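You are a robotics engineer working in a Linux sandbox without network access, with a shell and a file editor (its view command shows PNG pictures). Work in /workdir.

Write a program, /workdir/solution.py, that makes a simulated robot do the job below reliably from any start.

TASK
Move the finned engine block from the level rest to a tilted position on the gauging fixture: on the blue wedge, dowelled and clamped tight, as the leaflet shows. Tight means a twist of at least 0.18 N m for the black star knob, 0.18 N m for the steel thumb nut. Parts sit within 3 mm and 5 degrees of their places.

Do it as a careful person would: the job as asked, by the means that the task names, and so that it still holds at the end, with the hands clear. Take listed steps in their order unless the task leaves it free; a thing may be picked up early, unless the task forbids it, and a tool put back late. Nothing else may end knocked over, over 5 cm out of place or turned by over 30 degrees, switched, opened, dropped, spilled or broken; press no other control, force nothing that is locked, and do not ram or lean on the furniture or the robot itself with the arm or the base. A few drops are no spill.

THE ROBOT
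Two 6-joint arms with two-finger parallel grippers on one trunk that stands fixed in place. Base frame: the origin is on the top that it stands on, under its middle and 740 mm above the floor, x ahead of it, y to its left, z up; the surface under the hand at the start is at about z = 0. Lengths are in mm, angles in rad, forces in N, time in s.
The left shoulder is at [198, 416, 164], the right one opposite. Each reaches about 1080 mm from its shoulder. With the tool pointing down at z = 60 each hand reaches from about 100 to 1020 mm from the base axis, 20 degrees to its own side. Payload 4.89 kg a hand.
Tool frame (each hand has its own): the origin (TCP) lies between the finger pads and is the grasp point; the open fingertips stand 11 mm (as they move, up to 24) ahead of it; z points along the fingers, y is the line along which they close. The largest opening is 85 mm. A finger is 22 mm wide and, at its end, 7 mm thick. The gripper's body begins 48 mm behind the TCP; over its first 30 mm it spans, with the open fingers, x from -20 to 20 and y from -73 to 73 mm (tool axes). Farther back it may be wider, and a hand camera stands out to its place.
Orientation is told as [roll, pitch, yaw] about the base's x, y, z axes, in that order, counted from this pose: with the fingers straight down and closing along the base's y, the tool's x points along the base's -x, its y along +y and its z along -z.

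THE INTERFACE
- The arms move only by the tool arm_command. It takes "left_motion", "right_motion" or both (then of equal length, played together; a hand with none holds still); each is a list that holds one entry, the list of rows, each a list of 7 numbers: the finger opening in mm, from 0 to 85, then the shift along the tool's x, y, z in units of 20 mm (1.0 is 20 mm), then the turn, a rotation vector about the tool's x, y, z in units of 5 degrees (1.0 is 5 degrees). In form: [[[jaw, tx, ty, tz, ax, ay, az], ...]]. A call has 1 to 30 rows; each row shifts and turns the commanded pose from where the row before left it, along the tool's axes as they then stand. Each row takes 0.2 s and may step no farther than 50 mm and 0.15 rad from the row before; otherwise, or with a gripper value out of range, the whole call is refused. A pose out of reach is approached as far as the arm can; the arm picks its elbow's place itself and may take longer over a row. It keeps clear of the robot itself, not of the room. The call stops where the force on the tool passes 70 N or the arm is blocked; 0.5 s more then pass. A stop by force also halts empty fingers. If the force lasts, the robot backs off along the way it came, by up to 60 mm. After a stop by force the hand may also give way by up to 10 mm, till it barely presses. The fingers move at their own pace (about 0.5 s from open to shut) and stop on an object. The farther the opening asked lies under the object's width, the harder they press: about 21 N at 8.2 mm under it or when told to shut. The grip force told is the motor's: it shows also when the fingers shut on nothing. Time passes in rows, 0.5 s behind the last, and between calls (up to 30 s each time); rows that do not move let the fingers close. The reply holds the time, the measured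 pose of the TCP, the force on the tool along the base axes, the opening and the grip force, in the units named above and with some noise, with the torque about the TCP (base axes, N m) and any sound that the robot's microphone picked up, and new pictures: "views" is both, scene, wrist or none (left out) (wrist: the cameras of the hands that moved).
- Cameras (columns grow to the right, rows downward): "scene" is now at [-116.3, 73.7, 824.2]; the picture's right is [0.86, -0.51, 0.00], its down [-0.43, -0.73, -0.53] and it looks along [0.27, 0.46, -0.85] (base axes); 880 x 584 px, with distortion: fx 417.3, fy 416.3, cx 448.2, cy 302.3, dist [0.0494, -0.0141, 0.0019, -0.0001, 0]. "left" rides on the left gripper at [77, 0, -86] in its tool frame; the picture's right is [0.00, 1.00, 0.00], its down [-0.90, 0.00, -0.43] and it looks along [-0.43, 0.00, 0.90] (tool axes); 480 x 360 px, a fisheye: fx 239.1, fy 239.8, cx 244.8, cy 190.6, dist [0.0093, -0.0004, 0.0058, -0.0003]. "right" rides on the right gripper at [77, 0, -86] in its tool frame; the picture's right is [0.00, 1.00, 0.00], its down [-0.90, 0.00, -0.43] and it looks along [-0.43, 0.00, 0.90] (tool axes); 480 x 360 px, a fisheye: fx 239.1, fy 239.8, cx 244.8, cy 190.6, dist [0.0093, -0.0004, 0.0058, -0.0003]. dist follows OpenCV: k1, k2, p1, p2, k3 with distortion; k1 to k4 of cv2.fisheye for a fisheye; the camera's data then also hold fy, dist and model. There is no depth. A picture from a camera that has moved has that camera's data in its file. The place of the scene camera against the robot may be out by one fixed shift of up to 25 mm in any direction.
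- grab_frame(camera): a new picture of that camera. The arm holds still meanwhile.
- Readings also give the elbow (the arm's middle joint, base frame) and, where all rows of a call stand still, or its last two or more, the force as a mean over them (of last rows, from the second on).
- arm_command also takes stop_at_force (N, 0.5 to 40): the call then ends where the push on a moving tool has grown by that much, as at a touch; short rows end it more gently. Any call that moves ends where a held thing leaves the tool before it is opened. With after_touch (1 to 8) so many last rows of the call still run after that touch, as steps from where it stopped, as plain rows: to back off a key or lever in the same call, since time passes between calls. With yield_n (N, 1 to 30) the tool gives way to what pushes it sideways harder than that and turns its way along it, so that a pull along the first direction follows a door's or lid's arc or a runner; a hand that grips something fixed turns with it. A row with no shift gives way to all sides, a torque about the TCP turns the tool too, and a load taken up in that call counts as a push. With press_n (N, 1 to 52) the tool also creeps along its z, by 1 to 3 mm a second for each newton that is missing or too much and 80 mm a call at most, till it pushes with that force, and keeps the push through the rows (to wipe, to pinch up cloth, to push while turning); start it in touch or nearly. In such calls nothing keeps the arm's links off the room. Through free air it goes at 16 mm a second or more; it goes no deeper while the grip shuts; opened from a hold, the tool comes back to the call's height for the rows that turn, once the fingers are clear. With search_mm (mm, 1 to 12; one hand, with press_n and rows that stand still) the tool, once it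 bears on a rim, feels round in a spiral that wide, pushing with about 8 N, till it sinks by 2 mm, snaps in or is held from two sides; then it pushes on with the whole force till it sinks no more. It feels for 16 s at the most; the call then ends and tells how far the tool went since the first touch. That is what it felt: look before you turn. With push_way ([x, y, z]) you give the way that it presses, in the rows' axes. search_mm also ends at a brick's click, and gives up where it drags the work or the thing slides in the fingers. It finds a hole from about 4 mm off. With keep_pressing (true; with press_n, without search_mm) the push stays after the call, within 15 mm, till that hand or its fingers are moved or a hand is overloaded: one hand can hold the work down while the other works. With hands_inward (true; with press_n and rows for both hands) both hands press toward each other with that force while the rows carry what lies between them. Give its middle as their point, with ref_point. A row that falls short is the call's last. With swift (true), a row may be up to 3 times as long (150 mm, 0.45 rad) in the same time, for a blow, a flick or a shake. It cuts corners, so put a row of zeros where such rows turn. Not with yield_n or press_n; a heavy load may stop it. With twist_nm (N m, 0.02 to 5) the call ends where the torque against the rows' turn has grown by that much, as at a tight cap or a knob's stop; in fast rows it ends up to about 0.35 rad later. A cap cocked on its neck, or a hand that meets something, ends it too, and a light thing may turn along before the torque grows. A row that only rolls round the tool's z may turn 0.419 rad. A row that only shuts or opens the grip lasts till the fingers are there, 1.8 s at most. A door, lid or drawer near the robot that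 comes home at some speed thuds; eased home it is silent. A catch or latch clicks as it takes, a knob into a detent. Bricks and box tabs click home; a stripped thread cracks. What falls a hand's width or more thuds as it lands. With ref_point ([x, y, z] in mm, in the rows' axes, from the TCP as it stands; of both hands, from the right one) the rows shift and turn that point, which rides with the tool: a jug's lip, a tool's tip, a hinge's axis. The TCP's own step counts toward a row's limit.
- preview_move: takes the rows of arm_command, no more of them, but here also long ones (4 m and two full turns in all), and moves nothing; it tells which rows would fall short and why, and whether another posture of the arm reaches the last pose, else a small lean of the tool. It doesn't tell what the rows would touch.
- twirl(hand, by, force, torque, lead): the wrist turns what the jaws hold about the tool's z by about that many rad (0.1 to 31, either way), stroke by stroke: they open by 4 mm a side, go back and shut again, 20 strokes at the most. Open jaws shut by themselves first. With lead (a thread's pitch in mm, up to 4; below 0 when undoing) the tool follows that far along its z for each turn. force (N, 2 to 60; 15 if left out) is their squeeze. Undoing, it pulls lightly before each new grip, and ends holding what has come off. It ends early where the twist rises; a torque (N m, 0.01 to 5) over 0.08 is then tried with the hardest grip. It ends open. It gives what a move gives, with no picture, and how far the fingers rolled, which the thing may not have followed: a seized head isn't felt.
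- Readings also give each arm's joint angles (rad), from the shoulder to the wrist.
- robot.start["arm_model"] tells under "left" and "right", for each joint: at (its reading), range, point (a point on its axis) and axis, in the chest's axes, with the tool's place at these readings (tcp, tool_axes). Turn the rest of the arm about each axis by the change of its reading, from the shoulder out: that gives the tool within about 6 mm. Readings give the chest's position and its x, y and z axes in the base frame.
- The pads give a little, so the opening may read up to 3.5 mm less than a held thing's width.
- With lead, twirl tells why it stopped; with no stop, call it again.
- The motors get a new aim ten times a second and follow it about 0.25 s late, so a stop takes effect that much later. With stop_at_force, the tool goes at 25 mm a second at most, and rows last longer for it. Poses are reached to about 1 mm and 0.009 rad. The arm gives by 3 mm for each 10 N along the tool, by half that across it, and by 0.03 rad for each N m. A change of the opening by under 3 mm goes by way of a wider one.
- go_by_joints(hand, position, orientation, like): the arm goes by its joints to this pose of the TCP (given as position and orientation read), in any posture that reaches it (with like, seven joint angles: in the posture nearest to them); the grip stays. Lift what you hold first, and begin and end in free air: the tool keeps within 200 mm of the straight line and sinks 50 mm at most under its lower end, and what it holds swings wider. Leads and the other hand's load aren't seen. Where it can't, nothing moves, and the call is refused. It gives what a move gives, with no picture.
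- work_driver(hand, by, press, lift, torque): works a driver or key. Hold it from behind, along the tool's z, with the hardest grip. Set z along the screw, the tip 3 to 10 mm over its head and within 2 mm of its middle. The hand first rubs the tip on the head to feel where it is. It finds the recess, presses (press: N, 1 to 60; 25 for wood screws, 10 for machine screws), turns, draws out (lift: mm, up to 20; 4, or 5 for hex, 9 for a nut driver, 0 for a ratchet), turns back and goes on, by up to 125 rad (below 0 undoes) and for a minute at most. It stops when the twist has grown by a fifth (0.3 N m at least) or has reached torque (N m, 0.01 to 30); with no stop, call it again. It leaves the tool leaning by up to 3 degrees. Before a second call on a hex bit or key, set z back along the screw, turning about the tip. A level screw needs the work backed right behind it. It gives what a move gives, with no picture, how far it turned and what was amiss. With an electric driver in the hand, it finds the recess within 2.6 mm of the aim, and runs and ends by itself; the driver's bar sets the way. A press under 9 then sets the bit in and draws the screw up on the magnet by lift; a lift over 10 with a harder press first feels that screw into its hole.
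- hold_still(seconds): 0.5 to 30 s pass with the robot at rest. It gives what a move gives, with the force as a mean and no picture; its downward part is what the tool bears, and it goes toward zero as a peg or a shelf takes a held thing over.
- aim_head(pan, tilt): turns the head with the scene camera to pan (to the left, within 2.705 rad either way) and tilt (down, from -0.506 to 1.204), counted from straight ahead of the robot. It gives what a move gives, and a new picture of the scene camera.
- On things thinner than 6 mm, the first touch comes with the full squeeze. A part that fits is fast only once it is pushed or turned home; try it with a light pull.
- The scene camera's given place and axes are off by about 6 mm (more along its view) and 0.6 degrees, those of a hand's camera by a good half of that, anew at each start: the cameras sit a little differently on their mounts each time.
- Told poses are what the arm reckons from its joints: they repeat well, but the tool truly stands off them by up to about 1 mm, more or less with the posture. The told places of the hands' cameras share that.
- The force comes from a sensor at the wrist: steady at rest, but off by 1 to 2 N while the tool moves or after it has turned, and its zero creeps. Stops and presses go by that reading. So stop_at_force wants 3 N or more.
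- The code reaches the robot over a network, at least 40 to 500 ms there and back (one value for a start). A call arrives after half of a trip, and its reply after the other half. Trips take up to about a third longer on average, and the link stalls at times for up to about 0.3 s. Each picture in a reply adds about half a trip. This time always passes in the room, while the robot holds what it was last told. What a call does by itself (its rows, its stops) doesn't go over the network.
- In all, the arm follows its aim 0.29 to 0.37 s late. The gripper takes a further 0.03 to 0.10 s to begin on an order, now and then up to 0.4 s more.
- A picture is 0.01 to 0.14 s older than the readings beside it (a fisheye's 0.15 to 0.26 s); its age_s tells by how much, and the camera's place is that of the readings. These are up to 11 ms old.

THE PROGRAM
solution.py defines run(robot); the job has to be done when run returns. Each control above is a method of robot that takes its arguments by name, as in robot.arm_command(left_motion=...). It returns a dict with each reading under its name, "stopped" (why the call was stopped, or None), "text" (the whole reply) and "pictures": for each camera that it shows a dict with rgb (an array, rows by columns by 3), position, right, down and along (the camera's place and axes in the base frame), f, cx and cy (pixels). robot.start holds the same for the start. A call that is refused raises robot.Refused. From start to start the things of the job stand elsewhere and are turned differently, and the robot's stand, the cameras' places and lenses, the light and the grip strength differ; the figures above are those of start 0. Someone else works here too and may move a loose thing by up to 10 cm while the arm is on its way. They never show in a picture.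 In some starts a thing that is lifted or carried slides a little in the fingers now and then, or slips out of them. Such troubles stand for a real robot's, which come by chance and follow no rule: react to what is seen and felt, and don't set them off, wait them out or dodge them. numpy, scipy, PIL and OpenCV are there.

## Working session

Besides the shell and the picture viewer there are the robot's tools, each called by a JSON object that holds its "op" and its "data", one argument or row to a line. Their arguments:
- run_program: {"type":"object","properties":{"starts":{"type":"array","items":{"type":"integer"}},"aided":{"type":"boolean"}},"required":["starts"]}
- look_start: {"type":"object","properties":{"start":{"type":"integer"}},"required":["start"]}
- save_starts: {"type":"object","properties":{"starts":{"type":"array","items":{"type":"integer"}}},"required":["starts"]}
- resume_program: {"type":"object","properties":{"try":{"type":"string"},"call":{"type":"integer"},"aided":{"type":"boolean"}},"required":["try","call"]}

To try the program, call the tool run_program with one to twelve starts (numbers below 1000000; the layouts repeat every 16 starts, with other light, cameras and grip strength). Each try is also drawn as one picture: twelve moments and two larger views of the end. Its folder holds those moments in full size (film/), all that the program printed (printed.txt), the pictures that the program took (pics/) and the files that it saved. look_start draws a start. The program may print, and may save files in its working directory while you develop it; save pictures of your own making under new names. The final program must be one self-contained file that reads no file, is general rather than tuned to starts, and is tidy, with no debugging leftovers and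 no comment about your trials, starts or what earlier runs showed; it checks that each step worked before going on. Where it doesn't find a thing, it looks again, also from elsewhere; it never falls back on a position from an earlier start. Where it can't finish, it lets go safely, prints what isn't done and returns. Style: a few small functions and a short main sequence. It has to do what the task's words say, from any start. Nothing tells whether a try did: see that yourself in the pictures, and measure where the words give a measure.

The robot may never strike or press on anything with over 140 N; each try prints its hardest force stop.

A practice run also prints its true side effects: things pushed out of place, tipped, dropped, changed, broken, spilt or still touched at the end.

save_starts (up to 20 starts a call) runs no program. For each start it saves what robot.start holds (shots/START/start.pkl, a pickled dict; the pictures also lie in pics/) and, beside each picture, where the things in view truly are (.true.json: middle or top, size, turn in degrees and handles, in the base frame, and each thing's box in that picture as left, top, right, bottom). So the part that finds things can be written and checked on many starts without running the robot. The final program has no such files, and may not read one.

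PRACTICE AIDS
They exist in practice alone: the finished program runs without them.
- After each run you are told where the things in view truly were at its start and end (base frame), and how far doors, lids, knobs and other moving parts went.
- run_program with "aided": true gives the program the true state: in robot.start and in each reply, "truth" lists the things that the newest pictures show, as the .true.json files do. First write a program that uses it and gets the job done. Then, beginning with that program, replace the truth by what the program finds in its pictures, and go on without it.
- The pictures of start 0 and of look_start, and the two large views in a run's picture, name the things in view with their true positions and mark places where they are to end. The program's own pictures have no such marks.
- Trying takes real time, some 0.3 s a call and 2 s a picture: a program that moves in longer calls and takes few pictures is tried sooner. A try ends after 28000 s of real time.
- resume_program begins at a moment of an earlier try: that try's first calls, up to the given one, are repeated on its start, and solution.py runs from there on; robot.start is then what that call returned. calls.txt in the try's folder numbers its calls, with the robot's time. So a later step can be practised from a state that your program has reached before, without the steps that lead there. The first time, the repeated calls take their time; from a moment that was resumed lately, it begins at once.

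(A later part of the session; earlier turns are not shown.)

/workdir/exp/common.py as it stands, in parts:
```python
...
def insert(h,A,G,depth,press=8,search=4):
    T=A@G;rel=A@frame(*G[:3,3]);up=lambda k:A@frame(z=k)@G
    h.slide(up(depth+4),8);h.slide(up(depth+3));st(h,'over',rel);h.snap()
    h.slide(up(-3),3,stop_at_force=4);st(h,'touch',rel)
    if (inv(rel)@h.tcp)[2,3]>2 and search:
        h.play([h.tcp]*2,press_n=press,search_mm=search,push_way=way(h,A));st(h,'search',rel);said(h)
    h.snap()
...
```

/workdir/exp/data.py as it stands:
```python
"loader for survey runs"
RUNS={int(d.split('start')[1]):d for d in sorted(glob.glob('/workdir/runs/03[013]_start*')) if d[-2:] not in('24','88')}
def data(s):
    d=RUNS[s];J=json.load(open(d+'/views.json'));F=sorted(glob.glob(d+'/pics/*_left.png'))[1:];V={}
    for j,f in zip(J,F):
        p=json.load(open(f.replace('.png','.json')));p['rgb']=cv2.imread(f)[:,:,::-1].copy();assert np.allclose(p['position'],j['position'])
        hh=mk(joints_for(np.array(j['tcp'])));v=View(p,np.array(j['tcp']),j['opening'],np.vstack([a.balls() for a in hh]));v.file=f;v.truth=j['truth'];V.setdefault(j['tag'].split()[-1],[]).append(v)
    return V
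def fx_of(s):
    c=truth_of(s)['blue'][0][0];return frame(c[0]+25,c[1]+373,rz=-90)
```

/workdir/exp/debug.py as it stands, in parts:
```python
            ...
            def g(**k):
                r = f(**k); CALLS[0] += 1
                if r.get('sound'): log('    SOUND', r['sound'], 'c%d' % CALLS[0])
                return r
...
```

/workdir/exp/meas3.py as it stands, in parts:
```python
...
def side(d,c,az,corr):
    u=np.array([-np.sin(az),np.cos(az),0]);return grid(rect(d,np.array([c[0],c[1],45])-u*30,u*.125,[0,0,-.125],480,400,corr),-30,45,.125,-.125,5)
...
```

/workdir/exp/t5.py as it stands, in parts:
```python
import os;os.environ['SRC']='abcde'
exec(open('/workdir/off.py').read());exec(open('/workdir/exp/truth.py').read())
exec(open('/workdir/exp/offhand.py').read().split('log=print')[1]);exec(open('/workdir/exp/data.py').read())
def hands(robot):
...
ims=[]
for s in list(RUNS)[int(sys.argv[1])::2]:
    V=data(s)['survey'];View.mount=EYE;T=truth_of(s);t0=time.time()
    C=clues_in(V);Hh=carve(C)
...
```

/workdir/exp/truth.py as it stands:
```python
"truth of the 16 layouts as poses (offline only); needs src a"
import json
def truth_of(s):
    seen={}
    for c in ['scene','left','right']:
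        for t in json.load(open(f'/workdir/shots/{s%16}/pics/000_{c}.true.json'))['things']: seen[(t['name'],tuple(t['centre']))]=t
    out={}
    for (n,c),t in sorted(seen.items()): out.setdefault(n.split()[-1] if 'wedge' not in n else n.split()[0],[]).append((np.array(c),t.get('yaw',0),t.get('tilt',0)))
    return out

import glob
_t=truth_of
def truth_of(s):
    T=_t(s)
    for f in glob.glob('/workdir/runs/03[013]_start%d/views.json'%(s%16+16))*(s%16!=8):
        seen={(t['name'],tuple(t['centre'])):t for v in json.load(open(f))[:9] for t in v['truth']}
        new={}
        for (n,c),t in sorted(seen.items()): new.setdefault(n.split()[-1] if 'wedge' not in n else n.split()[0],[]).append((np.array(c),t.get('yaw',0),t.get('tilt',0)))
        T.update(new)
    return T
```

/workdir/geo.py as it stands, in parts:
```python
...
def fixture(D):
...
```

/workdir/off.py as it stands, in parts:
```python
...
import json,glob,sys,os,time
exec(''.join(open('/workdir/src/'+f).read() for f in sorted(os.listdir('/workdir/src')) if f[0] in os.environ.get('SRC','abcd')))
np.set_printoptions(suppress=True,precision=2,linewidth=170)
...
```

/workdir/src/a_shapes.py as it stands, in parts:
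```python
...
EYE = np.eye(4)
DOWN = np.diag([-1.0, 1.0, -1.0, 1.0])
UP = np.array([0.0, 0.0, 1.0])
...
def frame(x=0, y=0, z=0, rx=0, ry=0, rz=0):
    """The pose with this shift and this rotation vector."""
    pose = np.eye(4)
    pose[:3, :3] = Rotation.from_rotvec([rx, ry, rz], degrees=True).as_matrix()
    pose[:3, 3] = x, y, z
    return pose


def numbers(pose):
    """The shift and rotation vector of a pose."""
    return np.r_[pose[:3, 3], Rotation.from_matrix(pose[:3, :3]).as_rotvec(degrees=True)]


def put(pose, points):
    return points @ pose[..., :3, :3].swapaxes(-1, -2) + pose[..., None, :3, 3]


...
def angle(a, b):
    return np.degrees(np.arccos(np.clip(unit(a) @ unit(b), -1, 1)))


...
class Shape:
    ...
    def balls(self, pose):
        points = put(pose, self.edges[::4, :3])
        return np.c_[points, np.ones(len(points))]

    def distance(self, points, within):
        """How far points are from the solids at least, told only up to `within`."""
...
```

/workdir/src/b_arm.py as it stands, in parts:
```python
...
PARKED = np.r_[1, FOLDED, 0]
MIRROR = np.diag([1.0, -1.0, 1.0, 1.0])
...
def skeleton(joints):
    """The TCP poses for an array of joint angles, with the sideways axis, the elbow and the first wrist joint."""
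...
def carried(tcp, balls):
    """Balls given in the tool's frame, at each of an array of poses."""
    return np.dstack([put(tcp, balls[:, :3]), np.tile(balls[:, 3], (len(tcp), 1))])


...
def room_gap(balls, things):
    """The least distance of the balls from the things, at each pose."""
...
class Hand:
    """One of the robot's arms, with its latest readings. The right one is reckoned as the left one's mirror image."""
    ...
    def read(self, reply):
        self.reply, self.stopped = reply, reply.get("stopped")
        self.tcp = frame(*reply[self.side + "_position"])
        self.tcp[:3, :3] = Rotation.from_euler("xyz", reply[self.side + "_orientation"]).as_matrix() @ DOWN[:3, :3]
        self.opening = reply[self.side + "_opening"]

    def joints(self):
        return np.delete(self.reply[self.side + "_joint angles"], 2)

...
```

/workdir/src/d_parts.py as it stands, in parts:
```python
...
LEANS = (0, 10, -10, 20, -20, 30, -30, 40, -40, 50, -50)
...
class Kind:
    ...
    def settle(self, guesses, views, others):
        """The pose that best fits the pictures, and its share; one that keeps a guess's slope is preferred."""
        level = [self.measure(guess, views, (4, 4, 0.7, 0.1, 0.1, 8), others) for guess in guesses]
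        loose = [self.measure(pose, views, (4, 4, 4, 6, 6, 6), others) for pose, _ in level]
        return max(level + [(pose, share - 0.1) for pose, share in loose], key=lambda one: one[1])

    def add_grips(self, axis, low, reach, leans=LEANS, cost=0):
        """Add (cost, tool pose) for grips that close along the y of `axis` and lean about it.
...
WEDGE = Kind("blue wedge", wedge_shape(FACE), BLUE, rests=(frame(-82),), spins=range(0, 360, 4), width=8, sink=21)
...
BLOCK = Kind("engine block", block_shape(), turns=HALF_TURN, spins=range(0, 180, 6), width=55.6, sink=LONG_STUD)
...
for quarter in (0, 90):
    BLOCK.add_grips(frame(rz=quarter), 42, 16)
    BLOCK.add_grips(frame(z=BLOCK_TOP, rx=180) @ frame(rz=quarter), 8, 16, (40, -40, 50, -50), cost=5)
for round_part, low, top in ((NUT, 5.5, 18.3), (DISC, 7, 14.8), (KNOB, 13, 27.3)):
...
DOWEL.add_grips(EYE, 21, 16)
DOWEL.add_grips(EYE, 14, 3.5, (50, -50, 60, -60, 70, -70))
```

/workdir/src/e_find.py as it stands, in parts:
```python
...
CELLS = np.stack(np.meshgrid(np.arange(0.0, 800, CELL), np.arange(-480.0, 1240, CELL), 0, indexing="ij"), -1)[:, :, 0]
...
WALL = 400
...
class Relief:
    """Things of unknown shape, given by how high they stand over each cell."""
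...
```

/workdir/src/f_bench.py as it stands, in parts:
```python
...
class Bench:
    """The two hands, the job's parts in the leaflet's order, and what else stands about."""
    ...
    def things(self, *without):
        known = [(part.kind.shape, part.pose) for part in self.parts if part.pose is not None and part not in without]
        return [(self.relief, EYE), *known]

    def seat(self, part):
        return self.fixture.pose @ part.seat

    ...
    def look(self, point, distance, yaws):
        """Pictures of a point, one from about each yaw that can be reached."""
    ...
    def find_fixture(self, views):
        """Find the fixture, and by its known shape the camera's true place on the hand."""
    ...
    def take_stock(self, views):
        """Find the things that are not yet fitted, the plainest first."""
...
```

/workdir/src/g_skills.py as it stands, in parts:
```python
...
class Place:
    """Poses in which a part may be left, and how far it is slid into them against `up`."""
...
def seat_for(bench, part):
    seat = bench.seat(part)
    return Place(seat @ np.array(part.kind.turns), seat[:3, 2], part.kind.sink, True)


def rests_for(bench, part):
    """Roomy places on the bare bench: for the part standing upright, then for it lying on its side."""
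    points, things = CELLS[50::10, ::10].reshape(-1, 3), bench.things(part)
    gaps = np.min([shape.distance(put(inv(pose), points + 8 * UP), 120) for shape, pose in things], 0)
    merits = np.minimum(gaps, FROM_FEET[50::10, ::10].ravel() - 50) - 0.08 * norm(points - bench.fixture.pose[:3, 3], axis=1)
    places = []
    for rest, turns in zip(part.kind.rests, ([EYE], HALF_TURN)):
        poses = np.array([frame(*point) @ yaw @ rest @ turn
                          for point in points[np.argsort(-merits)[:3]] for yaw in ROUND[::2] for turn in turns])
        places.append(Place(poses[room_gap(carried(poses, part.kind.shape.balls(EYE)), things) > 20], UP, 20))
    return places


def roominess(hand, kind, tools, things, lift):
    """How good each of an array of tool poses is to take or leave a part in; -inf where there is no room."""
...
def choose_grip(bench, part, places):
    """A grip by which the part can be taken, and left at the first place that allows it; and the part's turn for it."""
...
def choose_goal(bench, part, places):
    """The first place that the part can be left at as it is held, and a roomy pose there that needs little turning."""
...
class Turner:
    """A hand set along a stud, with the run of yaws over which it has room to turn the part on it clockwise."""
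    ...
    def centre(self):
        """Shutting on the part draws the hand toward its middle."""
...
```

```bash
cd /workdir; cat > exp/plan_test.py <<'E'
import os,sys,json,glob,time
exec(''.join(open('/workdir/src/'+f).read() for f in sorted(os.listdir('/workdir/src')) if f.endswith('.py')))
np.set_printoptions(suppress=True,precision=1,linewidth=200)
exec(open('/workdir/exp/truth.py').read())
OUT=[]
def log(*a): OUT.append(' '.join(map(str,a)))
class Rb: pass
def fake(jl=PARKED,jr=PARKED):
    r=Rb();r.start={}
    for s,j,fl in(('left',jl,EYE),('right',jr,MIRROR)):
        T=fl@skeleton(np.array(j)[None])[0][0]@fl
        r.start[s+'_position']=T[:3,3];r.start[s+'_orientation']=Rotation.from_matrix(T[:3,:3]@DOWN[:3,:3]).as_euler('xyz');r.start[s+'_opening']=85;r.start[s+'_joint angles']=np.insert(j,2,0)
    return r
def scene(s):
    T=truth_of(s);B=Bench(fake());c=T['blue'][0][0];f=frame(c[0]+25,c[1]+373,rz=-90);B.fixture.pose=f
    lf=T.get('leaflet',[(np.array([560,500,0]),-90,0)])[0];B.leaflet.pose=frame(*lf[0][:2],rz=lf[1]+90)
    B.parts[2].pose=f@frame(276,80);B.parts[3].pose=frame(*T['holder'][0][0][:2],rz=T['holder'][0][1]);B.job[0].pose=f@frame(276,-25)
    for p,t in zip(B.job[1:],(T['nut'][0],*T['dowel'],T['block'][0],T['disc'][0],T['knob'][0])):
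        rest=p.kind.rests[t[2]>80];p.pose=frame(*t[0][:2],(t[0][2]-39 if p.kind is BLOCK and t[2]<80 else 0),rz=t[1])@rest
    B.relief=Relief(np.where(CELLS[...,0]>f[0,3]+400,WALL,0.));return B
if __name__=='__main__':
  for s in range(int(sys.argv[1]),16,2):
    B=scene(s);t0=time.time();o=[]
    def mv(p,places):
        try: g,pose=choose_grip(B,p,places)
        except Trouble as e: o.append('!!'+str(e));p.pose=B.seat(p);return True
        p.held=inv(g);p.pose=None;pl,goal=choose_goal(B,p,places);p.pose=goal;p.held=None
        w=OUT[-1].split();o.append('%s:%s %s/%s/c%s'%(p.kind.name.split()[-1],'' if pl.is_seat else 'REST(%d,%d)'%tuple(goal[:2,3]),w[-6],w[-4],w[-2]));return pl.is_seat
    for p in B.job:
        for q in B.job:
            if q is not p and not q.fitted and WEDGE.shape.distance(put(inv(B.seat(B.job[0]))@q.pose,q.kind.shape.edges[:,:3]),99).min()<45: mv(q,rests_for(B,q))
        for k in range(4):
            if mv(p,[seat_for(B,p),*rests_for(B,p)]): break
        if p.kind.thread:
            for h in (B.left,B.right):
                t=Turner(h,p.kind,B.seat(p),B.things(p));o.append('[%s o%d f%d s%d e%d]'%(h.side[0],t.offset,t.first,t.span,t.entry))
                if t.span>=100: break
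        p.fitted=True
    print(s,'%.0fs'%(time.time()-t0),' '.join(o),flush=True)
E
export OMP_NUM_THREADS=1 OPENBLAS_NUM_THREADS=1; python3 exp/plan_test.py 0 > /tmp/o0 2>&1 & python3 exp/plan_test.py 1 > /tmp/o1 2>&1; wait; cat /tmp/o0 /tmp/o1
```

```text
0 2s wedge: 22.5/10.6/c1.2 nut: 20.7/11.7/c0.3 [l o0 f0 s0 e0] [r o6 f105 s150 e30] dowel: 22.4/11.7/c0.3 dowel: 22.1/11.7/c0.3 block: 23.2/11.5/c0.3 disc: 17.9/8.9/c2.8 knob: 23.9/12.0/c0.0 [l o0 f160 s170 e0]
2 2s wedge: 22.5/10.6/c1.2 nut: 20.5/11.5/c0.3 [l o0 f0 s0 e0] [r o6 f105 s150 e30] dowel: 21.5/10.6/c1.2 dowel: 22.0/11.6/c0.3 block: 23.3/11.5/c0.3 disc: 19.4/10.5/c1.2 knob: 23.8/11.9/c0.0 [l o0 f160 s170 e0]
4 2s block:REST(480,880) 23.6/11.6/c0.3 wedge: 22.5/10.6/c1.2 nut: 20.7/11.7/c0.3 [l o0 f0 s0 e0] [r o6 f105 s150 e30] dowel: 22.0/11.3/c0.3 dowel: 21.3/10.6/c1.2 block: 23.1/11.7/c0.3 disc: 17.9/8.9/c2.8 knob: 22.5/10.5/c1.2 [l o0 f160 s170 e0]
6 2s wedge: 22.5/10.6/c1.2 nut: 19.6/10.4/c1.2 [l o0 f0 s0 e0] [r o6 f105 s80 e30] dowel: 20.0/8.9/c2.8 dowel: 21.5/10.8/c1.2 !!there is no room to take the engine block disc: 15.8/6.8/c4.9 knob: 22.5/10.6/c1.2 [l o0 f0 s0 e0] [r o0 f115 s170 e0]
8 3s block:REST(200,960) 23.4/11.4/c0.3 wedge: 22.5/10.6/c1.2 nut: 20.7/11.7/c0.3 [l o0 f0 s0 e0] [r o6 f105 s150 e30] dowel: 22.4/11.7/c0.3 dowel: 20.9/10.2/c1.2 block: 22.6/11.2/c0.3 disc: 20.5/12.0/c0.0 knob: 18.8/6.8/c4.9 [l o0 f160 s170 e0]
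10 2s wedge: 22.5/10.6/c1.2 nut: 20.7/11.7/c0.3 [l o0 f0 s0 e0] [r o6 f105 s150 e30] dowel: 20.3/9.2/c2.8 dowel: 8.9/1.3/c7.7 block: 23.4/11.6/c0.3 disc: 20.4/12.0/c0.0 knob: 21.1/9.1/c1.2 [l o0 f160 s170 e0]
12 2s wedge: 22.5/10.6/c1.2 nut: 17.9/8.6/c1.2 [l o0 f0 s0 e0] [r o6 f105 s150 e30] dowel: 21.6/10.6/c1.2 dowel: 22.1/11.7/c0.3 !!there is no room to take the engine block disc: 20.5/12.0/c0.0 knob: 24.0/12.0/c0.0 [l o0 f160 s170 e0]
14 3s block:REST(480,840) 23.5/11.5/c0.3 wedge: 22.5/10.6/c1.2 nut: 20.5/11.5/c0.3 [l o0 f0 s0 e0] [r o6 f105 s150 e30] dowel: 22.4/11.7/c0.3 dowel: 22.1/11.7/c0.3 block: 23.0/11.7/c0.3 disc: 20.4/12.0/c0.0 knob: 23.9/12.0/c0.0 [l o0 f160 s170 e0]
1 2s wedge: 22.5/10.6/c1.2 nut: 19.0/10.0/c0.3 [l o0 f0 s0 e0] [r o6 f105 s150 e30] dowel: 22.4/11.7/c0.3 dowel: 22.1/11.7/c0.3 block: 15.2/3.3/c7.7 disc: 20.5/12.0/c0.0 knob: 18.7/6.7/c4.9 [l o0 f160 s170 e0]
3 2s wedge: 22.5/10.6/c1.2 nut: 20.4/11.4/c0.3 [l o0 f0 s0 e0] [r o6 f105 s150 e30] dowel: 22.3/11.6/c0.3 dowel: 22.1/11.7/c0.3 block: 23.1/11.4/c0.3 disc: 20.4/12.0/c0.0 knob: 22.5/10.5/c1.2 [l o0 f160 s170 e0]
5 3s block:REST(200,1000) 22.8/10.8/c1.2 wedge: 22.5/10.6/c1.2 nut: 20.7/11.7/c0.3 [l o0 f0 s0 e0] [r o6 f105 s150 e30] dowel: 22.4/11.7/c0.3 dowel: 22.1/11.7/c0.3 block: 22.6/11.2/c0.3 disc: 19.5/10.6/c1.2 knob: 23.9/12.0/c0.0 [l o0 f160 s170 e0]
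7 3s block:REST(520,840) 23.8/11.9/c0.0 wedge: 22.5/10.6/c1.2 nut: 20.3/11.3/c0.3 [l o0 f0 s0 e0] [r o6 f105 s150 e30] dowel: 22.3/11.7/c0.3 dowel: 22.0/11.6/c0.3 block: 23.0/11.7/c0.3 disc: 20.5/12.0/c0.0 knob: 23.5/11.5/c0.3 [l o0 f160 s170 e0]
9 3s block:REST(280,1040) 23.9/12.0/c0.0 wedge: 22.5/10.6/c1.2 nut: 20.7/11.7/c0.3 [l o0 f0 s0 e0] [r o6 f105 s150 e30] dowel: 22.0/11.3/c0.3 dowel: 22.1/11.7/c0.3 block: 23.0/11.7/c0.3 disc: 19.2/10.3/c1.2 knob: 23.9/12.0/c0.0 [l o0 f160 s170 e0]
11 3s block:REST(480,880) 23.9/11.9/c0.0 wedge: 22.5/10.6/c1.2 nut: 20.7/11.7/c0.3 [l o0 f0 s0 e0] [r o6 f105 s150 e30] dowel: 22.4/11.7/c0.3 dowel: 22.1/11.7/c0.3 block: 23.1/11.7/c0.3 disc: 18.1/9.1/c2.8 knob: 23.6/11.6/c0.3 [l o0 f160 s170 e0]
13 3s block:REST(520,920) 23.9/11.9/c0.0 wedge: 22.5/10.6/c1.2 nut: 20.7/11.7/c0.3 [l o0 f0 s0 e0] [r o6 f105 s150 e30] dowel: 22.4/11.7/c0.3 dowel: 22.1/11.7/c0.3 block: 23.0/11.7/c0.3 disc: 20.5/12.0/c0.0 knob: 23.9/12.0/c0.0 [l o0 f160 s170 e0]
15 2s wedge: 22.2/10.5/c1.2 nut: 21.1/12.0/c0.0 [l o6 f150 s105 e75] dowel: 22.4/12.0/c0.0 dowel: 22.4/11.7/c0.3 block: 22.9/11.6/c0.3 disc: 19.4/10.6/c1.2 knob: 23.9/12.0/c0.0 [l o0 f235 s170 e0]
```

```bash
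cd /workdir; python3 - <<'E'
p='/workdir/src/d_parts.py';s=open(p).read()
s=s.replace("    BLOCK.add_grips(frame(rz=quarter), 42, 16)\n","    BLOCK.add_grips(frame(rz=quarter), 42, 16, LEANS + (60, -60, 70, -70, 90, -90))\n")
s=s.replace("DOWEL.add_grips(EYE, 14, 3.5, (50, -50, 60, -60, 70, -70))","DOWEL.add_grips(EYE, 14, 3.5, (50, -50, 60, -60, 70, -70, 90, -90))")
open(p,'w').write(s)
p='/workdir/src/g_skills.py';s=open(p).read()
s=s.replace("points + 8 * UP), 120)","points + 8 * UP), 100)").replace("- 0.08 * norm(points","- 0.1 * norm(points")
s=s.replace('''        places.append(Place(poses[room_gap(carried(poses, part.kind.shape.balls(EYE)), things) > 20], UP, 20))
''','''        good = room_gap(carried(poses, part.kind.shape.balls(EYE)), things) > 20
        if len(turns) > 1:
            onward = np.array([turn @ grip for turn in turns for cost, grip in part.kind.grips if cost < 9])
            good &= np.isfinite(roominess(bench.left, part.kind, poses[:, None] @ onward, things, 50 * UP)).any(1)
        places.append(Place(poses[good], UP, 20))
''').replace("then for it lying on its side.","then lying so that it can be stood up.")
open(p,'w').write(s)
E
cat > exp/plan_test2.py <<'E'
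__name__='x'
exec(open('/workdir/exp/plan_test.py').read())
def hands(r):
    B=Bench.__new__(Bench);h,b=Hand(r,'left'),Hand(r,'right');h.other,b.other=b,h;return h,b
def mk(j): return hands(fake(j))
def told(kind, pose): return np.r_[centre(kind.shape, pose), np.degrees(np.arctan2(pose[1, 0], pose[0, 0])), angle(pose[:3, 2], UP)].round(1)
exec(open('/workdir/exp/data.py').read())
src=open('/workdir/exp/plan_test.py').read();body=src[src.index('    B=scene(s)'):]
body=body.replace('B=scene(s);','''D=data(s);B=Bench(fake());OUT.clear();t0=time.time();B.look=lambda *a:D['fixture'];B.find_fixture(D['survey'])
    LK=[Bench.look,[]];B.travel=lambda h,g:LK[1].append(numbers(g@DOWN).round().tolist());B.view=lambda:0;B.left.set_jaw=0;Bench.look(B,put(B.fixture.pose,np.array([[60,0,16]]))[0],130,(-135,-45,45,135))
    B.take_stock(D['survey']);print(s,'stock %.0fs'%(time.time()-t0),' '.join(' '.join(o.split()[-9:-7]) if 0 else o.split('[')[0].replace('  found','')[-12:] for o in OUT),[(l[2],int(norm(l[3:5]))) for l in LK[1]])
    for p,k in zip(B.job[1:],('nut','dowel','dowel','block','disc','knob')):
        if k in D and k!='dowel':
            pose,sh=p.kind.settle(p.guesses+[p.pose],D[k],B.things(p));print('   ',k,'%.2f'%sh,told(p.kind,p.pose),told(p.kind,pose),truth_of(s)[k][0]) if k=='block' or pose[2,2]<.99 or sh<.5 else 0;p.pose=pose
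    ''')
exec('for s in list(RUNS)[int(sys.argv[1])::2]:\n'+body)
E
export OMP_NUM_THREADS=1 OPENBLAS_NUM_THREADS=1; python3 exp/plan_test2.py 0 > /tmp/o0 2>&1 & python3 exp/plan_test2.py 1 > /tmp/o1 2>&1; wait; cat /tmp/o0 /tmp/o1 | sed 's/\[l o0 f0 s0 e0\] //g'
```

```text
16 stock 28s ixture 0.71  edge 0.80 2  edge 0.83 2  disc 0.74 3  lock 0.74 5  lder 0.74 1   nut 0.72 3  knob 0.70 3  owel 0.82 2  owel 0.78 2  [(144.0, 15), (144.0, 12), (144.0, 12), (144.0, 15)]
    block 0.74 [186.6 633.6  48.3  41.5  11. ] [186.6 633.7  48.4  41.8  11. ] (array([187., 635.,  49.]), 42.0, 11)
16 4s wedge: 22.5/10.6/c1.2 nut: 20.7/11.7/c0.3 [r o6 f105 s150 e30] dowel: 22.4/11.7/c0.3 dowel: 22.1/11.7/c0.3 block: 23.0/11.6/c0.3 disc: 17.9/8.9/c2.8 knob: 23.9/12.0/c0.0 [l o0 f165 s170 e0]
18 stock 29s ixture 0.80  edge 0.84 2  edge 0.85 2  disc 0.88 3  lock 0.80 5  lder 0.84 1   nut 0.84 3  knob 0.69 3  owel 0.81 2  owel 0.81 2  [(143.0, 15), (146.0, 0), (143.0, 12), (146.0, 0)]
    block 0.86 [384.4 656.6  38.8  87.    0. ] [384.5 657.   38.8  87.3   0. ] (array([384., 658.,  39.]), 87.0, 0)
18 4s wedge: 22.5/10.6/c1.2 nut: 20.5/11.5/c0.3 [r o6 f105 s150 e30] dowel: 21.5/10.9/c0.3 dowel: 22.0/11.6/c0.3 block: 23.3/11.5/c0.3 disc: 19.4/10.5/c1.2 knob: 23.6/11.6/c0.3 [l o0 f165 s170 e0]
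20 stock 28s ixture 0.73  edge 0.88 2  edge 0.90 2  disc 0.94 3  lock 0.86 5  lder 0.85 1   nut 0.81 3  knob 0.72 3  owel 0.86 2  owel 0.92 2  [(146.0, 0), (146.0, 0), (146.0, 0), (146.0, 0)]
    block 0.86 [261.8 455.7  53.7 111.5   0. ] [261.9 455.9  55.  111.4   0. ] (array([262., 455.,  55.]), -68.0, 0)
20 4s block:REST(480,880) 23.6/11.6/c0.3 wedge: 22.5/10.6/c1.2 nut: 20.7/11.7/c0.3 [r o6 f105 s150 e120] dowel: 21.9/11.3/c0.3 dowel: 21.3/10.6/c1.2 block: 23.1/11.7/c0.3 disc: 17.9/8.9/c2.8 knob: 22.5/10.5/c1.2 [l o0 f160 s170 e0]
26 stock 31s ixture 0.77  edge 0.85 2  edge 0.86 2  disc 0.87 3  lock 0.77 5  lder 0.83 1   nut 0.68 3  knob 0.83 3  owel 0.92 2  owel 0.55 2  [(146.0, 0), (146.0, 0), (146.0, 0), (146.0, 0)]
    block 0.80 [273.3 933.1  38.8  92.3   0. ] [273.2 933.2  39.3  92.1   0. ] (array([272., 934.,  39.]), 92.0, 0)
    knob 0.59 [186.7 785.7  13.8  40.    0. ] [186.4 785.4  12.3  40.3   9. ] (array([186., 787.,  13.]), 80.0, 0)
26 3s wedge: 22.5/10.6/c1.2 nut: 20.7/11.7/c0.3 [r o6 f105 s150 e120] dowel: 20.2/9.2/c2.8 dowel: 4.5/-0.3/c12.1 block: 23.4/11.6/c0.3 disc: 20.5/12.0/c0.0 knob: 20.3/8.3/c2.8 [l o0 f165 s170 e0]
28 stock 27s ixture 0.77  edge 0.83 2  edge 0.85 2  disc 0.85 3  lock 0.76 4  lder 0.81 1   nut 0.66 3  knob 0.71 3  owel 0.80 2  owel 0.85 2  [(145.0, 0), (145.0, 0), (145.0, 0), (145.0, 0)]
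    block 0.69 [419.6 680.2  27.7 101.1  90. ] [419.8 680.5  27.4 101.   90. ] (array([419., 679.,  28.]), -79.0, 90)
28 5s wedge: 22.5/10.6/c1.2 nut: 19.7/10.5/c1.2 [r o6 f105 s150 e120] dowel: 22.4/11.7/c0.3 dowel: 21.9/11.5/c0.3 block:REST(273,259) 9.5/-2.4/c13.7 block:REST(200,880) 21.3/9.5/c2.2 block: 23.1/11.4/c0.3 disc: 20.4/12.0/c0.0 knob: 23.9/12.0/c0.0 [l o0 f160 s170 e0]
21 stock 29s ixture 0.69  edge 0.84 2  edge 0.85 2  disc 0.76 3  lock 0.76 5  lder 0.75 1   nut 0.79 3  knob 0.70 3  owel 0.88 2  owel 0.86 2  [(143.0, 14), (143.0, 12), (143.0, 12), (143.0, 15)]
    block 0.82 [241.8 479.7  54.4  59.9   0. ] [241.4 479.6  53.8  60.    0. ] (array([243., 480.,  55.]), 60.0, 0)
    knob 0.72 [519.1 920.   10.2  20.7  15. ] [518.9 920.3  10.1  20.7  15. ] (array([519., 921.,  13.]), -7.0, 0)
21 5s block:REST(440,800) 22.4/10.4/c1.2 wedge: 22.5/10.6/c1.2 nut: 20.7/11.7/c0.3 [r o6 f105 s150 e30] dowel: 22.4/11.7/c0.3 dowel: 21.8/11.3/c0.3 block: 23.0/11.7/c0.3 disc: 19.6/10.6/c1.2 knob: 24.0/12.0/c0.0 [l o0 f160 s170 e0]
17 stock 30s ixture 0.77  edge 0.80 2  edge 0.82 2  disc 0.86 3  lock 0.74 4  lder 0.81 1   nut 0.85 3  knob 0.69 3  owel 0.86 2  owel 0.84 2  [(146.0, 0), (146.0, 0), (146.0, 0), (146.0, 0)]
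    block 0.76 [ 231.9  824.4   27.6 -140.5   90. ] [ 232.   824.7   27.2 -141.1   90. ] (array([231., 825.,  28.]), 39.0, 90)
17 4s wedge: 22.5/10.6/c1.2 nut: 20.6/11.6/c0.3 [r o6 f105 s150 e30] dowel: 22.3/11.7/c0.3 dowel: 22.1/11.7/c0.3 block: 7.0/-5.0/c7.7 disc: 20.5/12.0/c0.0 knob: 18.7/6.7/c4.9 [l o0 f165 s170 e0]
19 stock 29s ixture 0.70  edge 0.82 2  edge 0.86 2  disc 0.88 3  lock 0.78 5  lder 0.82 1   nut 0.83 3  knob 0.73 3  owel 0.84 2  owel 0.82 2  [(146.0, 0), (146.0, 0), (146.0, 0), (146.0, 0)]
    block 0.83 [280.9 691.   62.1 142.4   0. ] [280.7 691.   62.8 142.4   0. ] (array([280., 692.,  63.]), 142.0, 0)
    knob 0.68 [ 84.8 718.8  13.   40.4   9.7] [ 83.6 718.7  12.9  40.5   9.7] (array([ 84., 720.,  13.]), -105.0, 0)
19 4s wedge: 22.5/10.6/c1.2 nut: 20.2/11.2/c0.3 [r o6 f105 s150 e30] dowel: 22.4/11.7/c0.3 dowel: 22.0/11.6/c0.3 block: 23.1/11.4/c0.3 disc: 20.5/12.0/c0.0 knob: 21.0/9.0/c2.8 [l o0 f165 s170 e0]
22 stock 33s ixture 0.81  edge 0.84 2  edge 0.88 2  disc 0.86 3  lock 0.78 4  lder 0.83 1   nut 0.75 3  knob 0.78 3  owel 0.86 2  owel 0.87 2  [(143.0, 15)]
    block 0.75 [441.7 759.1  27.4  93.3  90. ] [441.7 759.6  27.6  93.4  90. ] (array([441., 760.,  28.]), -86.0, 90)
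22 4s wedge: 22.5/10.6/c1.2 nut: 20.0/10.7/c1.2 [r o6 f105 s135 e30] dowel: 20.0/8.9/c2.8 dowel: 21.5/10.7/c1.2 block:REST(420,806) 5.1/-6.9/c12.7 block:REST(440,840) 15.3/3.3/c8.7 block: 23.0/11.7/c0.3 disc: 15.8/6.8/c4.9 knob: 22.4/10.4/c1.2 [r o0 f115 s170 e0]
27 stock 27s ixture 0.71  edge 0.78 2  edge 0.77 2  disc 0.77 3  lock 0.55 5  lder 0.81 1   nut 0.70 3  knob 0.70 3  owel 0.85 2  owel 0.81 2  [(143.0, 15), (143.0, 12), (143.0, 12), (143.0, 15)]
    block 0.66 [382.  481.3  45.9  99.8  20. ] [382.1 481.8  45.9  99.7  20. ] (array([383., 481.,  46.]), -80.0, 21)
27 5s block:REST(480,880) 23.9/11.9/c0.0 wedge: 22.5/10.6/c1.2 nut: 20.7/11.7/c0.3 [r o6 f105 s150 e30] dowel: 22.4/11.7/c0.3 dowel: 22.1/11.7/c0.3 block: 23.1/11.7/c0.3 disc: 18.1/9.1/c2.8 knob: 23.3/11.3/c0.3 [l o0 f160 s170 e0]
31 stock 26s ixture 0.79  edge 0.85 2  edge 0.83 2  disc 0.90 3  lock 0.83 5  lder 0.77 1   nut 0.83 3  knob 0.73 3  owel 0.85 2  owel 0.79 2  [(146.0, 0), (146.0, 0), (146.0, 0), (146.0, 0)]
    block 0.78 [281.1 471.1  49.1  38.1  11. ] [281.6 471.6  48.6  38.3  11. ] (array([281., 473.,  49.]), -142.0, 11)
31 4s wedge: 22.2/10.5/c1.2 nut: 21.1/12.0/c0.0 [l o6 f150 s105 e75] dowel: 22.4/12.0/c0.0 dowel: 22.4/11.7/c0.3 block: 22.5/10.7/c1.2 disc: 19.5/10.7/c1.2 knob: 23.9/12.0/c0.0 [l o0 f235 s170 e0]
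```

```bash
cd /workdir; ls; wc -l src/*.py; cat build.sh; cat src/a_shapes.py
```

```text
__pycache__
build.sh
crops.py
exp
geo.py
lib.py
mont.py
off.py
pics
runs
shots
solution.py
src
start0
summ.py
vis.py
  233 src/a_shapes.py
  241 src/b_arm.py
  138 src/c_fit.py
  103 src/d_parts.py
  200 src/e_find.py
  140 src/f_bench.py
  308 src/g_skills.py
   75 src/h_main.py
 1438 total
#!/bin/bash
# build.sh            -> development build (logs, overlays)
# build.sh final      -> clean build;   build.sh extra.py -> development build + extra
cd /workdir
if [ "$1" = final ]; then cat src/*.py | grep -v '  #D$' > solution.py; else cat src/*.py exp/debug.py "$@" > solution.py; fi
python3 -m py_compile solution.py; wc -l solution.py
"""Set the finned engine block up on the blue wedge of the gauging fixture.

Lengths are in mm and angles in degrees, but for joint angles (rad). Poses are 4 x 4 matrices.
"""
from dataclasses import dataclass, field

import cv2
import numpy as np
from numpy.linalg import inv, norm
from scipy.ndimage import distance_transform_edt, map_coordinates
from scipy.spatial.transform import Rotation

# ---------------------------------------------------------------- poses

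EYE = np.eye(4)
DOWN = np.diag([-1.0, 1.0, -1.0, 1.0])
UP = np.array([0.0, 0.0, 1.0])


class Trouble(Exception):
    """A step did not work."""


def frame(x=0, y=0, z=0, rx=0, ry=0, rz=0):
    """The pose with this shift and this rotation vector."""
    pose = np.eye(4)
    pose[:3, :3] = Rotation.from_rotvec([rx, ry, rz], degrees=True).as_matrix()
    pose[:3, 3] = x, y, z
    return pose


def numbers(pose):
    """The shift and rotation vector of a pose."""
    return np.r_[pose[:3, 3], Rotation.from_matrix(pose[:3, :3]).as_rotvec(degrees=True)]


def put(pose, points):
    return points @ pose[..., :3, :3].swapaxes(-1, -2) + pose[..., None, :3, 3]


def unit(vectors):
    return vectors / (norm(vectors, axis=-1, keepdims=True) + 1e-12)


def angle(a, b):
    return np.degrees(np.arccos(np.clip(unit(a) @ unit(b), -1, 1)))


def shifted(pose, shift):
    return frame(*shift) @ pose


def line(start, end, mm=20, degrees=6):
    """Evenly spaced poses from just after start up to end."""
    step = numbers(inv(start) @ end)
    count = int(max(norm(step[:3]) / mm, norm(step[3:]) / degrees)) + 1
    return np.array([start @ frame(*step * k / count) for k in range(1, count + 1)])


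# ---------------------------------------------------------------- shapes

def ring(radius, z, x=0, y=0, corners=20):
    turn = np.linspace(0, 2 * np.pi, corners, endpoint=False)
    radius = radius * 2 / (1 + np.cos(np.pi / corners))
    return np.c_[x + radius * np.cos(turn), y + radius * np.sin(turn), np.full(corners, z)]


def oblong(x0, x1, half, z, y=0):
    return np.array([[x0, y - half, z], [x1, y - half, z], [x1, y + half, z], [x0, y + half, z]], float)


class Shape:
    """Convex solids, and points on the edges that a camera sees of them."""

    def __init__(self):
        self.solids, self.corners = [], []
        self.edges = np.zeros((0, 14))

    def edge(self, a, b, normal, other, sharp):
        """Each row: a point, its tangent, the two faces' normals, whether it shows off the outline, and its weight."""
        count = max(1, round(norm(b - a) / 3))
        points = a + (b - a) * (np.arange(count)[:, None] + 0.5) / count
        rest = np.tile(np.r_[unit(b - a), normal, other, sharp, norm(b - a) / count / 3], (count, 1))
        self.edges = np.vstack([self.edges, np.c_[points, rest]])

    def mark(self, outline, at=EYE, facing=1):
        """A hole's rim or a label's border on a face that looks along z."""
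        outline, normal = put(at, outline), facing * at[:3, 2]
        for a, b in zip(outline, np.roll(outline, -1, 0)):
            self.edge(a, b, normal, normal, True)

    def solid(self, low, high, at=EYE, rims="ss", sides=True):
        """The solid between two anticlockwise outlines; each rim is sharp (s), rounded (r) or unseen (-)."""
        low, high = put(at, low), put(at, high)
        walls = unit(np.cross(np.roll(low, -1, 0) - low, high - low))
        lids = [sign * unit(np.cross(o[1] - o[0], o[2] - o[1])) for sign, o in ((-1, low), (1, high))]
        normals = np.vstack([walls, *lids])
        self.solids.append(np.c_[normals, -(normals * np.vstack([low, low[0], high[0]])).sum(1)])
        self.corners.append(np.vstack([low, high]))
        for i, wall in enumerate(walls):
            for outline, lid, rim in zip((low, high), lids, rims):
                if rim != "-":
                    self.edge(outline[i], outline[(i + 1) % len(low)], wall, lid, rim == "s")
            if sides:
                self.edge(low[i], high[i], wall, walls[i - 1], wall @ walls[i - 1] < 0.7)

    def box(self, x0, x1, half, z0, z1, **how):
        self.solid(oblong(x0, x1, half, z0), oblong(x0, x1, half, z1), **how)

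    def drum(self, radius, z0, z1, x=0, y=0, **how):
        self.solid(ring(radius, z0, x, y), ring(radius, z1, x, y), **how)

    def pin(self, radius, z0, z1, tip_radius, z2, x=0, at=EYE):
        self.drum(radius, z0, z1, x, at=at, rims="sr")
        self.solid(ring(radius, z1, x), ring(tip_radius, z2, x), at, rims="-s")

    def middle(self):
        corners = np.vstack(self.corners)
        return (corners.min(0) + corners.max(0)) / 2

    def balls(self, pose):
        points = put(pose, self.edges[::4, :3])
        return np.c_[points, np.ones(len(points))]

    def distance(self, points, within):
        """How far points are from the solids at least, told only up to `within`."""
        result = np.full(len(points), float(within))
        for planes, corners in zip(self.solids, self.corners):
            outside = norm(points - np.clip(points, corners.min(0), corners.max(0)), axis=1)
            near = outside < result
            gap = (points[near] @ planes[:, :3].T + planes[:, 3]).max(1)
            result[near] = np.minimum(result[near], np.maximum(gap, outside[near]))
        return result


PLATE_TOP, PAD_TOP, STUD_X, STUD_TOP = 16, 24, 160, 37
FACE = frame(70, 0, 44, ry=20)
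DOWEL_X, LONG_STUD, BLOCK_TOP = 39, 99.5, 78


def fixture_shape():
    """The origin is on the table under the TILT pin; x runs toward the stud."""
    shape = Shape()
    shape.box(-180, 220, 60, 0, PLATE_TOP - 1.5, rims="-r")
    shape.box(-178.5, 218.5, 58.5, 0, PLATE_TOP, rims="--", sides=False)
    shape.box(-155, -55, 28, PLATE_TOP, PAD_TOP)
    shape.pin(6, PLATE_TOP, 29.5, 3, 36)
    shape.pin(4, PLATE_TOP, STUD_TOP - 1, 3, STUD_TOP, STUD_X)
    for x in (-66, -144):
        shape.pin(6, PAD_TOP, 31.5, 3, 38, x)
    for x in (-166, 206):
        for y in (-46, 46):
            shape.mark(ring(8, PLATE_TOP + 1, x, y))
            shape.drum(6, PLATE_TOP, PLATE_TOP + 6, x, y, rims="--", sides=False)
    shape.mark(oblong(44.3, 95, 6.3, PLATE_TOP, -45.8))
    shape.mark(oblong(-127.7, -80.7, 6.3, PLATE_TOP, -45.8))
    return shape


def wedge_shape(face):
    """The origin is at the foot of the large hole; x runs toward the small one."""
    shape = Shape()
    shape.box(-12.5, 176, 28, 0, 8)
    shape.box(-54, 54, 28, -14, 0, at=face, rims="rs")
    shape.solid(oblong(16, 107, 28, 8), put(face, oblong(-53, 53, 28, -14)), rims="--", sides=False)
    shape.pin(4, 0, LONG_STUD - 1, 3, LONG_STUD, at=face)
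    shape.mark(ring(6.4, 8))
    shape.mark(ring(4.5, 8, STUD_X))
    for x in (-DOWEL_X, DOWEL_X):
        shape.mark(ring(6.3, 0, x), face)
    return shape


def block_shape():
    shape = Shape()
    quarter = np.radians(np.linspace(0, 90, 5))
    corner = np.c_[17.2 + 10.6 * np.cos(quarter), 17.2 + 10.6 * np.sin(quarter), 0 * quarter]
    fin = np.vstack([put(frame(rz=turn), corner) for turn in range(0, 360, 90)])
    shape.box(-50, 50, 28, 0, 10)
    shape.box(-27.5, 27.5, 24.5, 10, 36)
    shape.solid(fin + 39 * UP, fin + BLOCK_TOP * UP, rims="-s")
    shape.mark(ring(19.4, BLOCK_TOP))
    shape.mark(ring(19.4, 0), facing=-1)
    for side in (-1, 1):
        shape.mark(ring(6.4, 10, side * DOWEL_X))
        shape.mark(ring(6.4, 0, side * DOWEL_X), facing=-1)
        shape.mark(ring(7.6, 27), frame(z=23.5, rx=90 * side))
        for y in (-20.6, 20.6):
            shape.mark(ring(2.4, BLOCK_TOP, side * 20.6, y, 10))
    return shape


def collar_shape(boss, shoulder, radius, height, hole):
    """A bored round on a boss, as the thumb nut and the clamp disc are."""
    shape = Shape()
    shape.drum(boss, 0, shoulder, rims="s-")
    shape.drum(radius, shoulder, height)
    shape.mark(ring(hole, height))
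    shape.mark(ring(hole, 0), facing=-1)
    return shape


def knob_shape():
    shape = Shape()
    star = ring(1, 0, corners=24) * (18 + 1.7 * np.cos(np.arange(24) * np.pi / 2))[:, None]
    shape.drum(11, 0, 15.3, rims="s-")
    shape.solid(star + 15.3 * UP, star + 27.3 * UP)
    shape.mark(ring(4, 0), facing=-1)
    return shape


def dowel_shape():
    shape = Shape()
    shape.drum(5.8, 3.5, 32.7, rims="rr")
    shape.solid(ring(5.8, 32.7), ring(4.3, 36.2), rims="-s")
    shape.solid(ring(4.3, 0), ring(5.8, 3.5), rims="s-")
    return shape


def holder_shape():
    shape = Shape()
    shape.box(-45, 45, 17, 0, 16)
    for x in (-23, 23):
        shape.mark(ring(6.4, 16, x))
    return shape


def leaflet_shape():
    shape = Shape()
    shape.solid(oblong(-96, 96, 210, 0), oblong(43, 47, 210, 265))
    return shape
```

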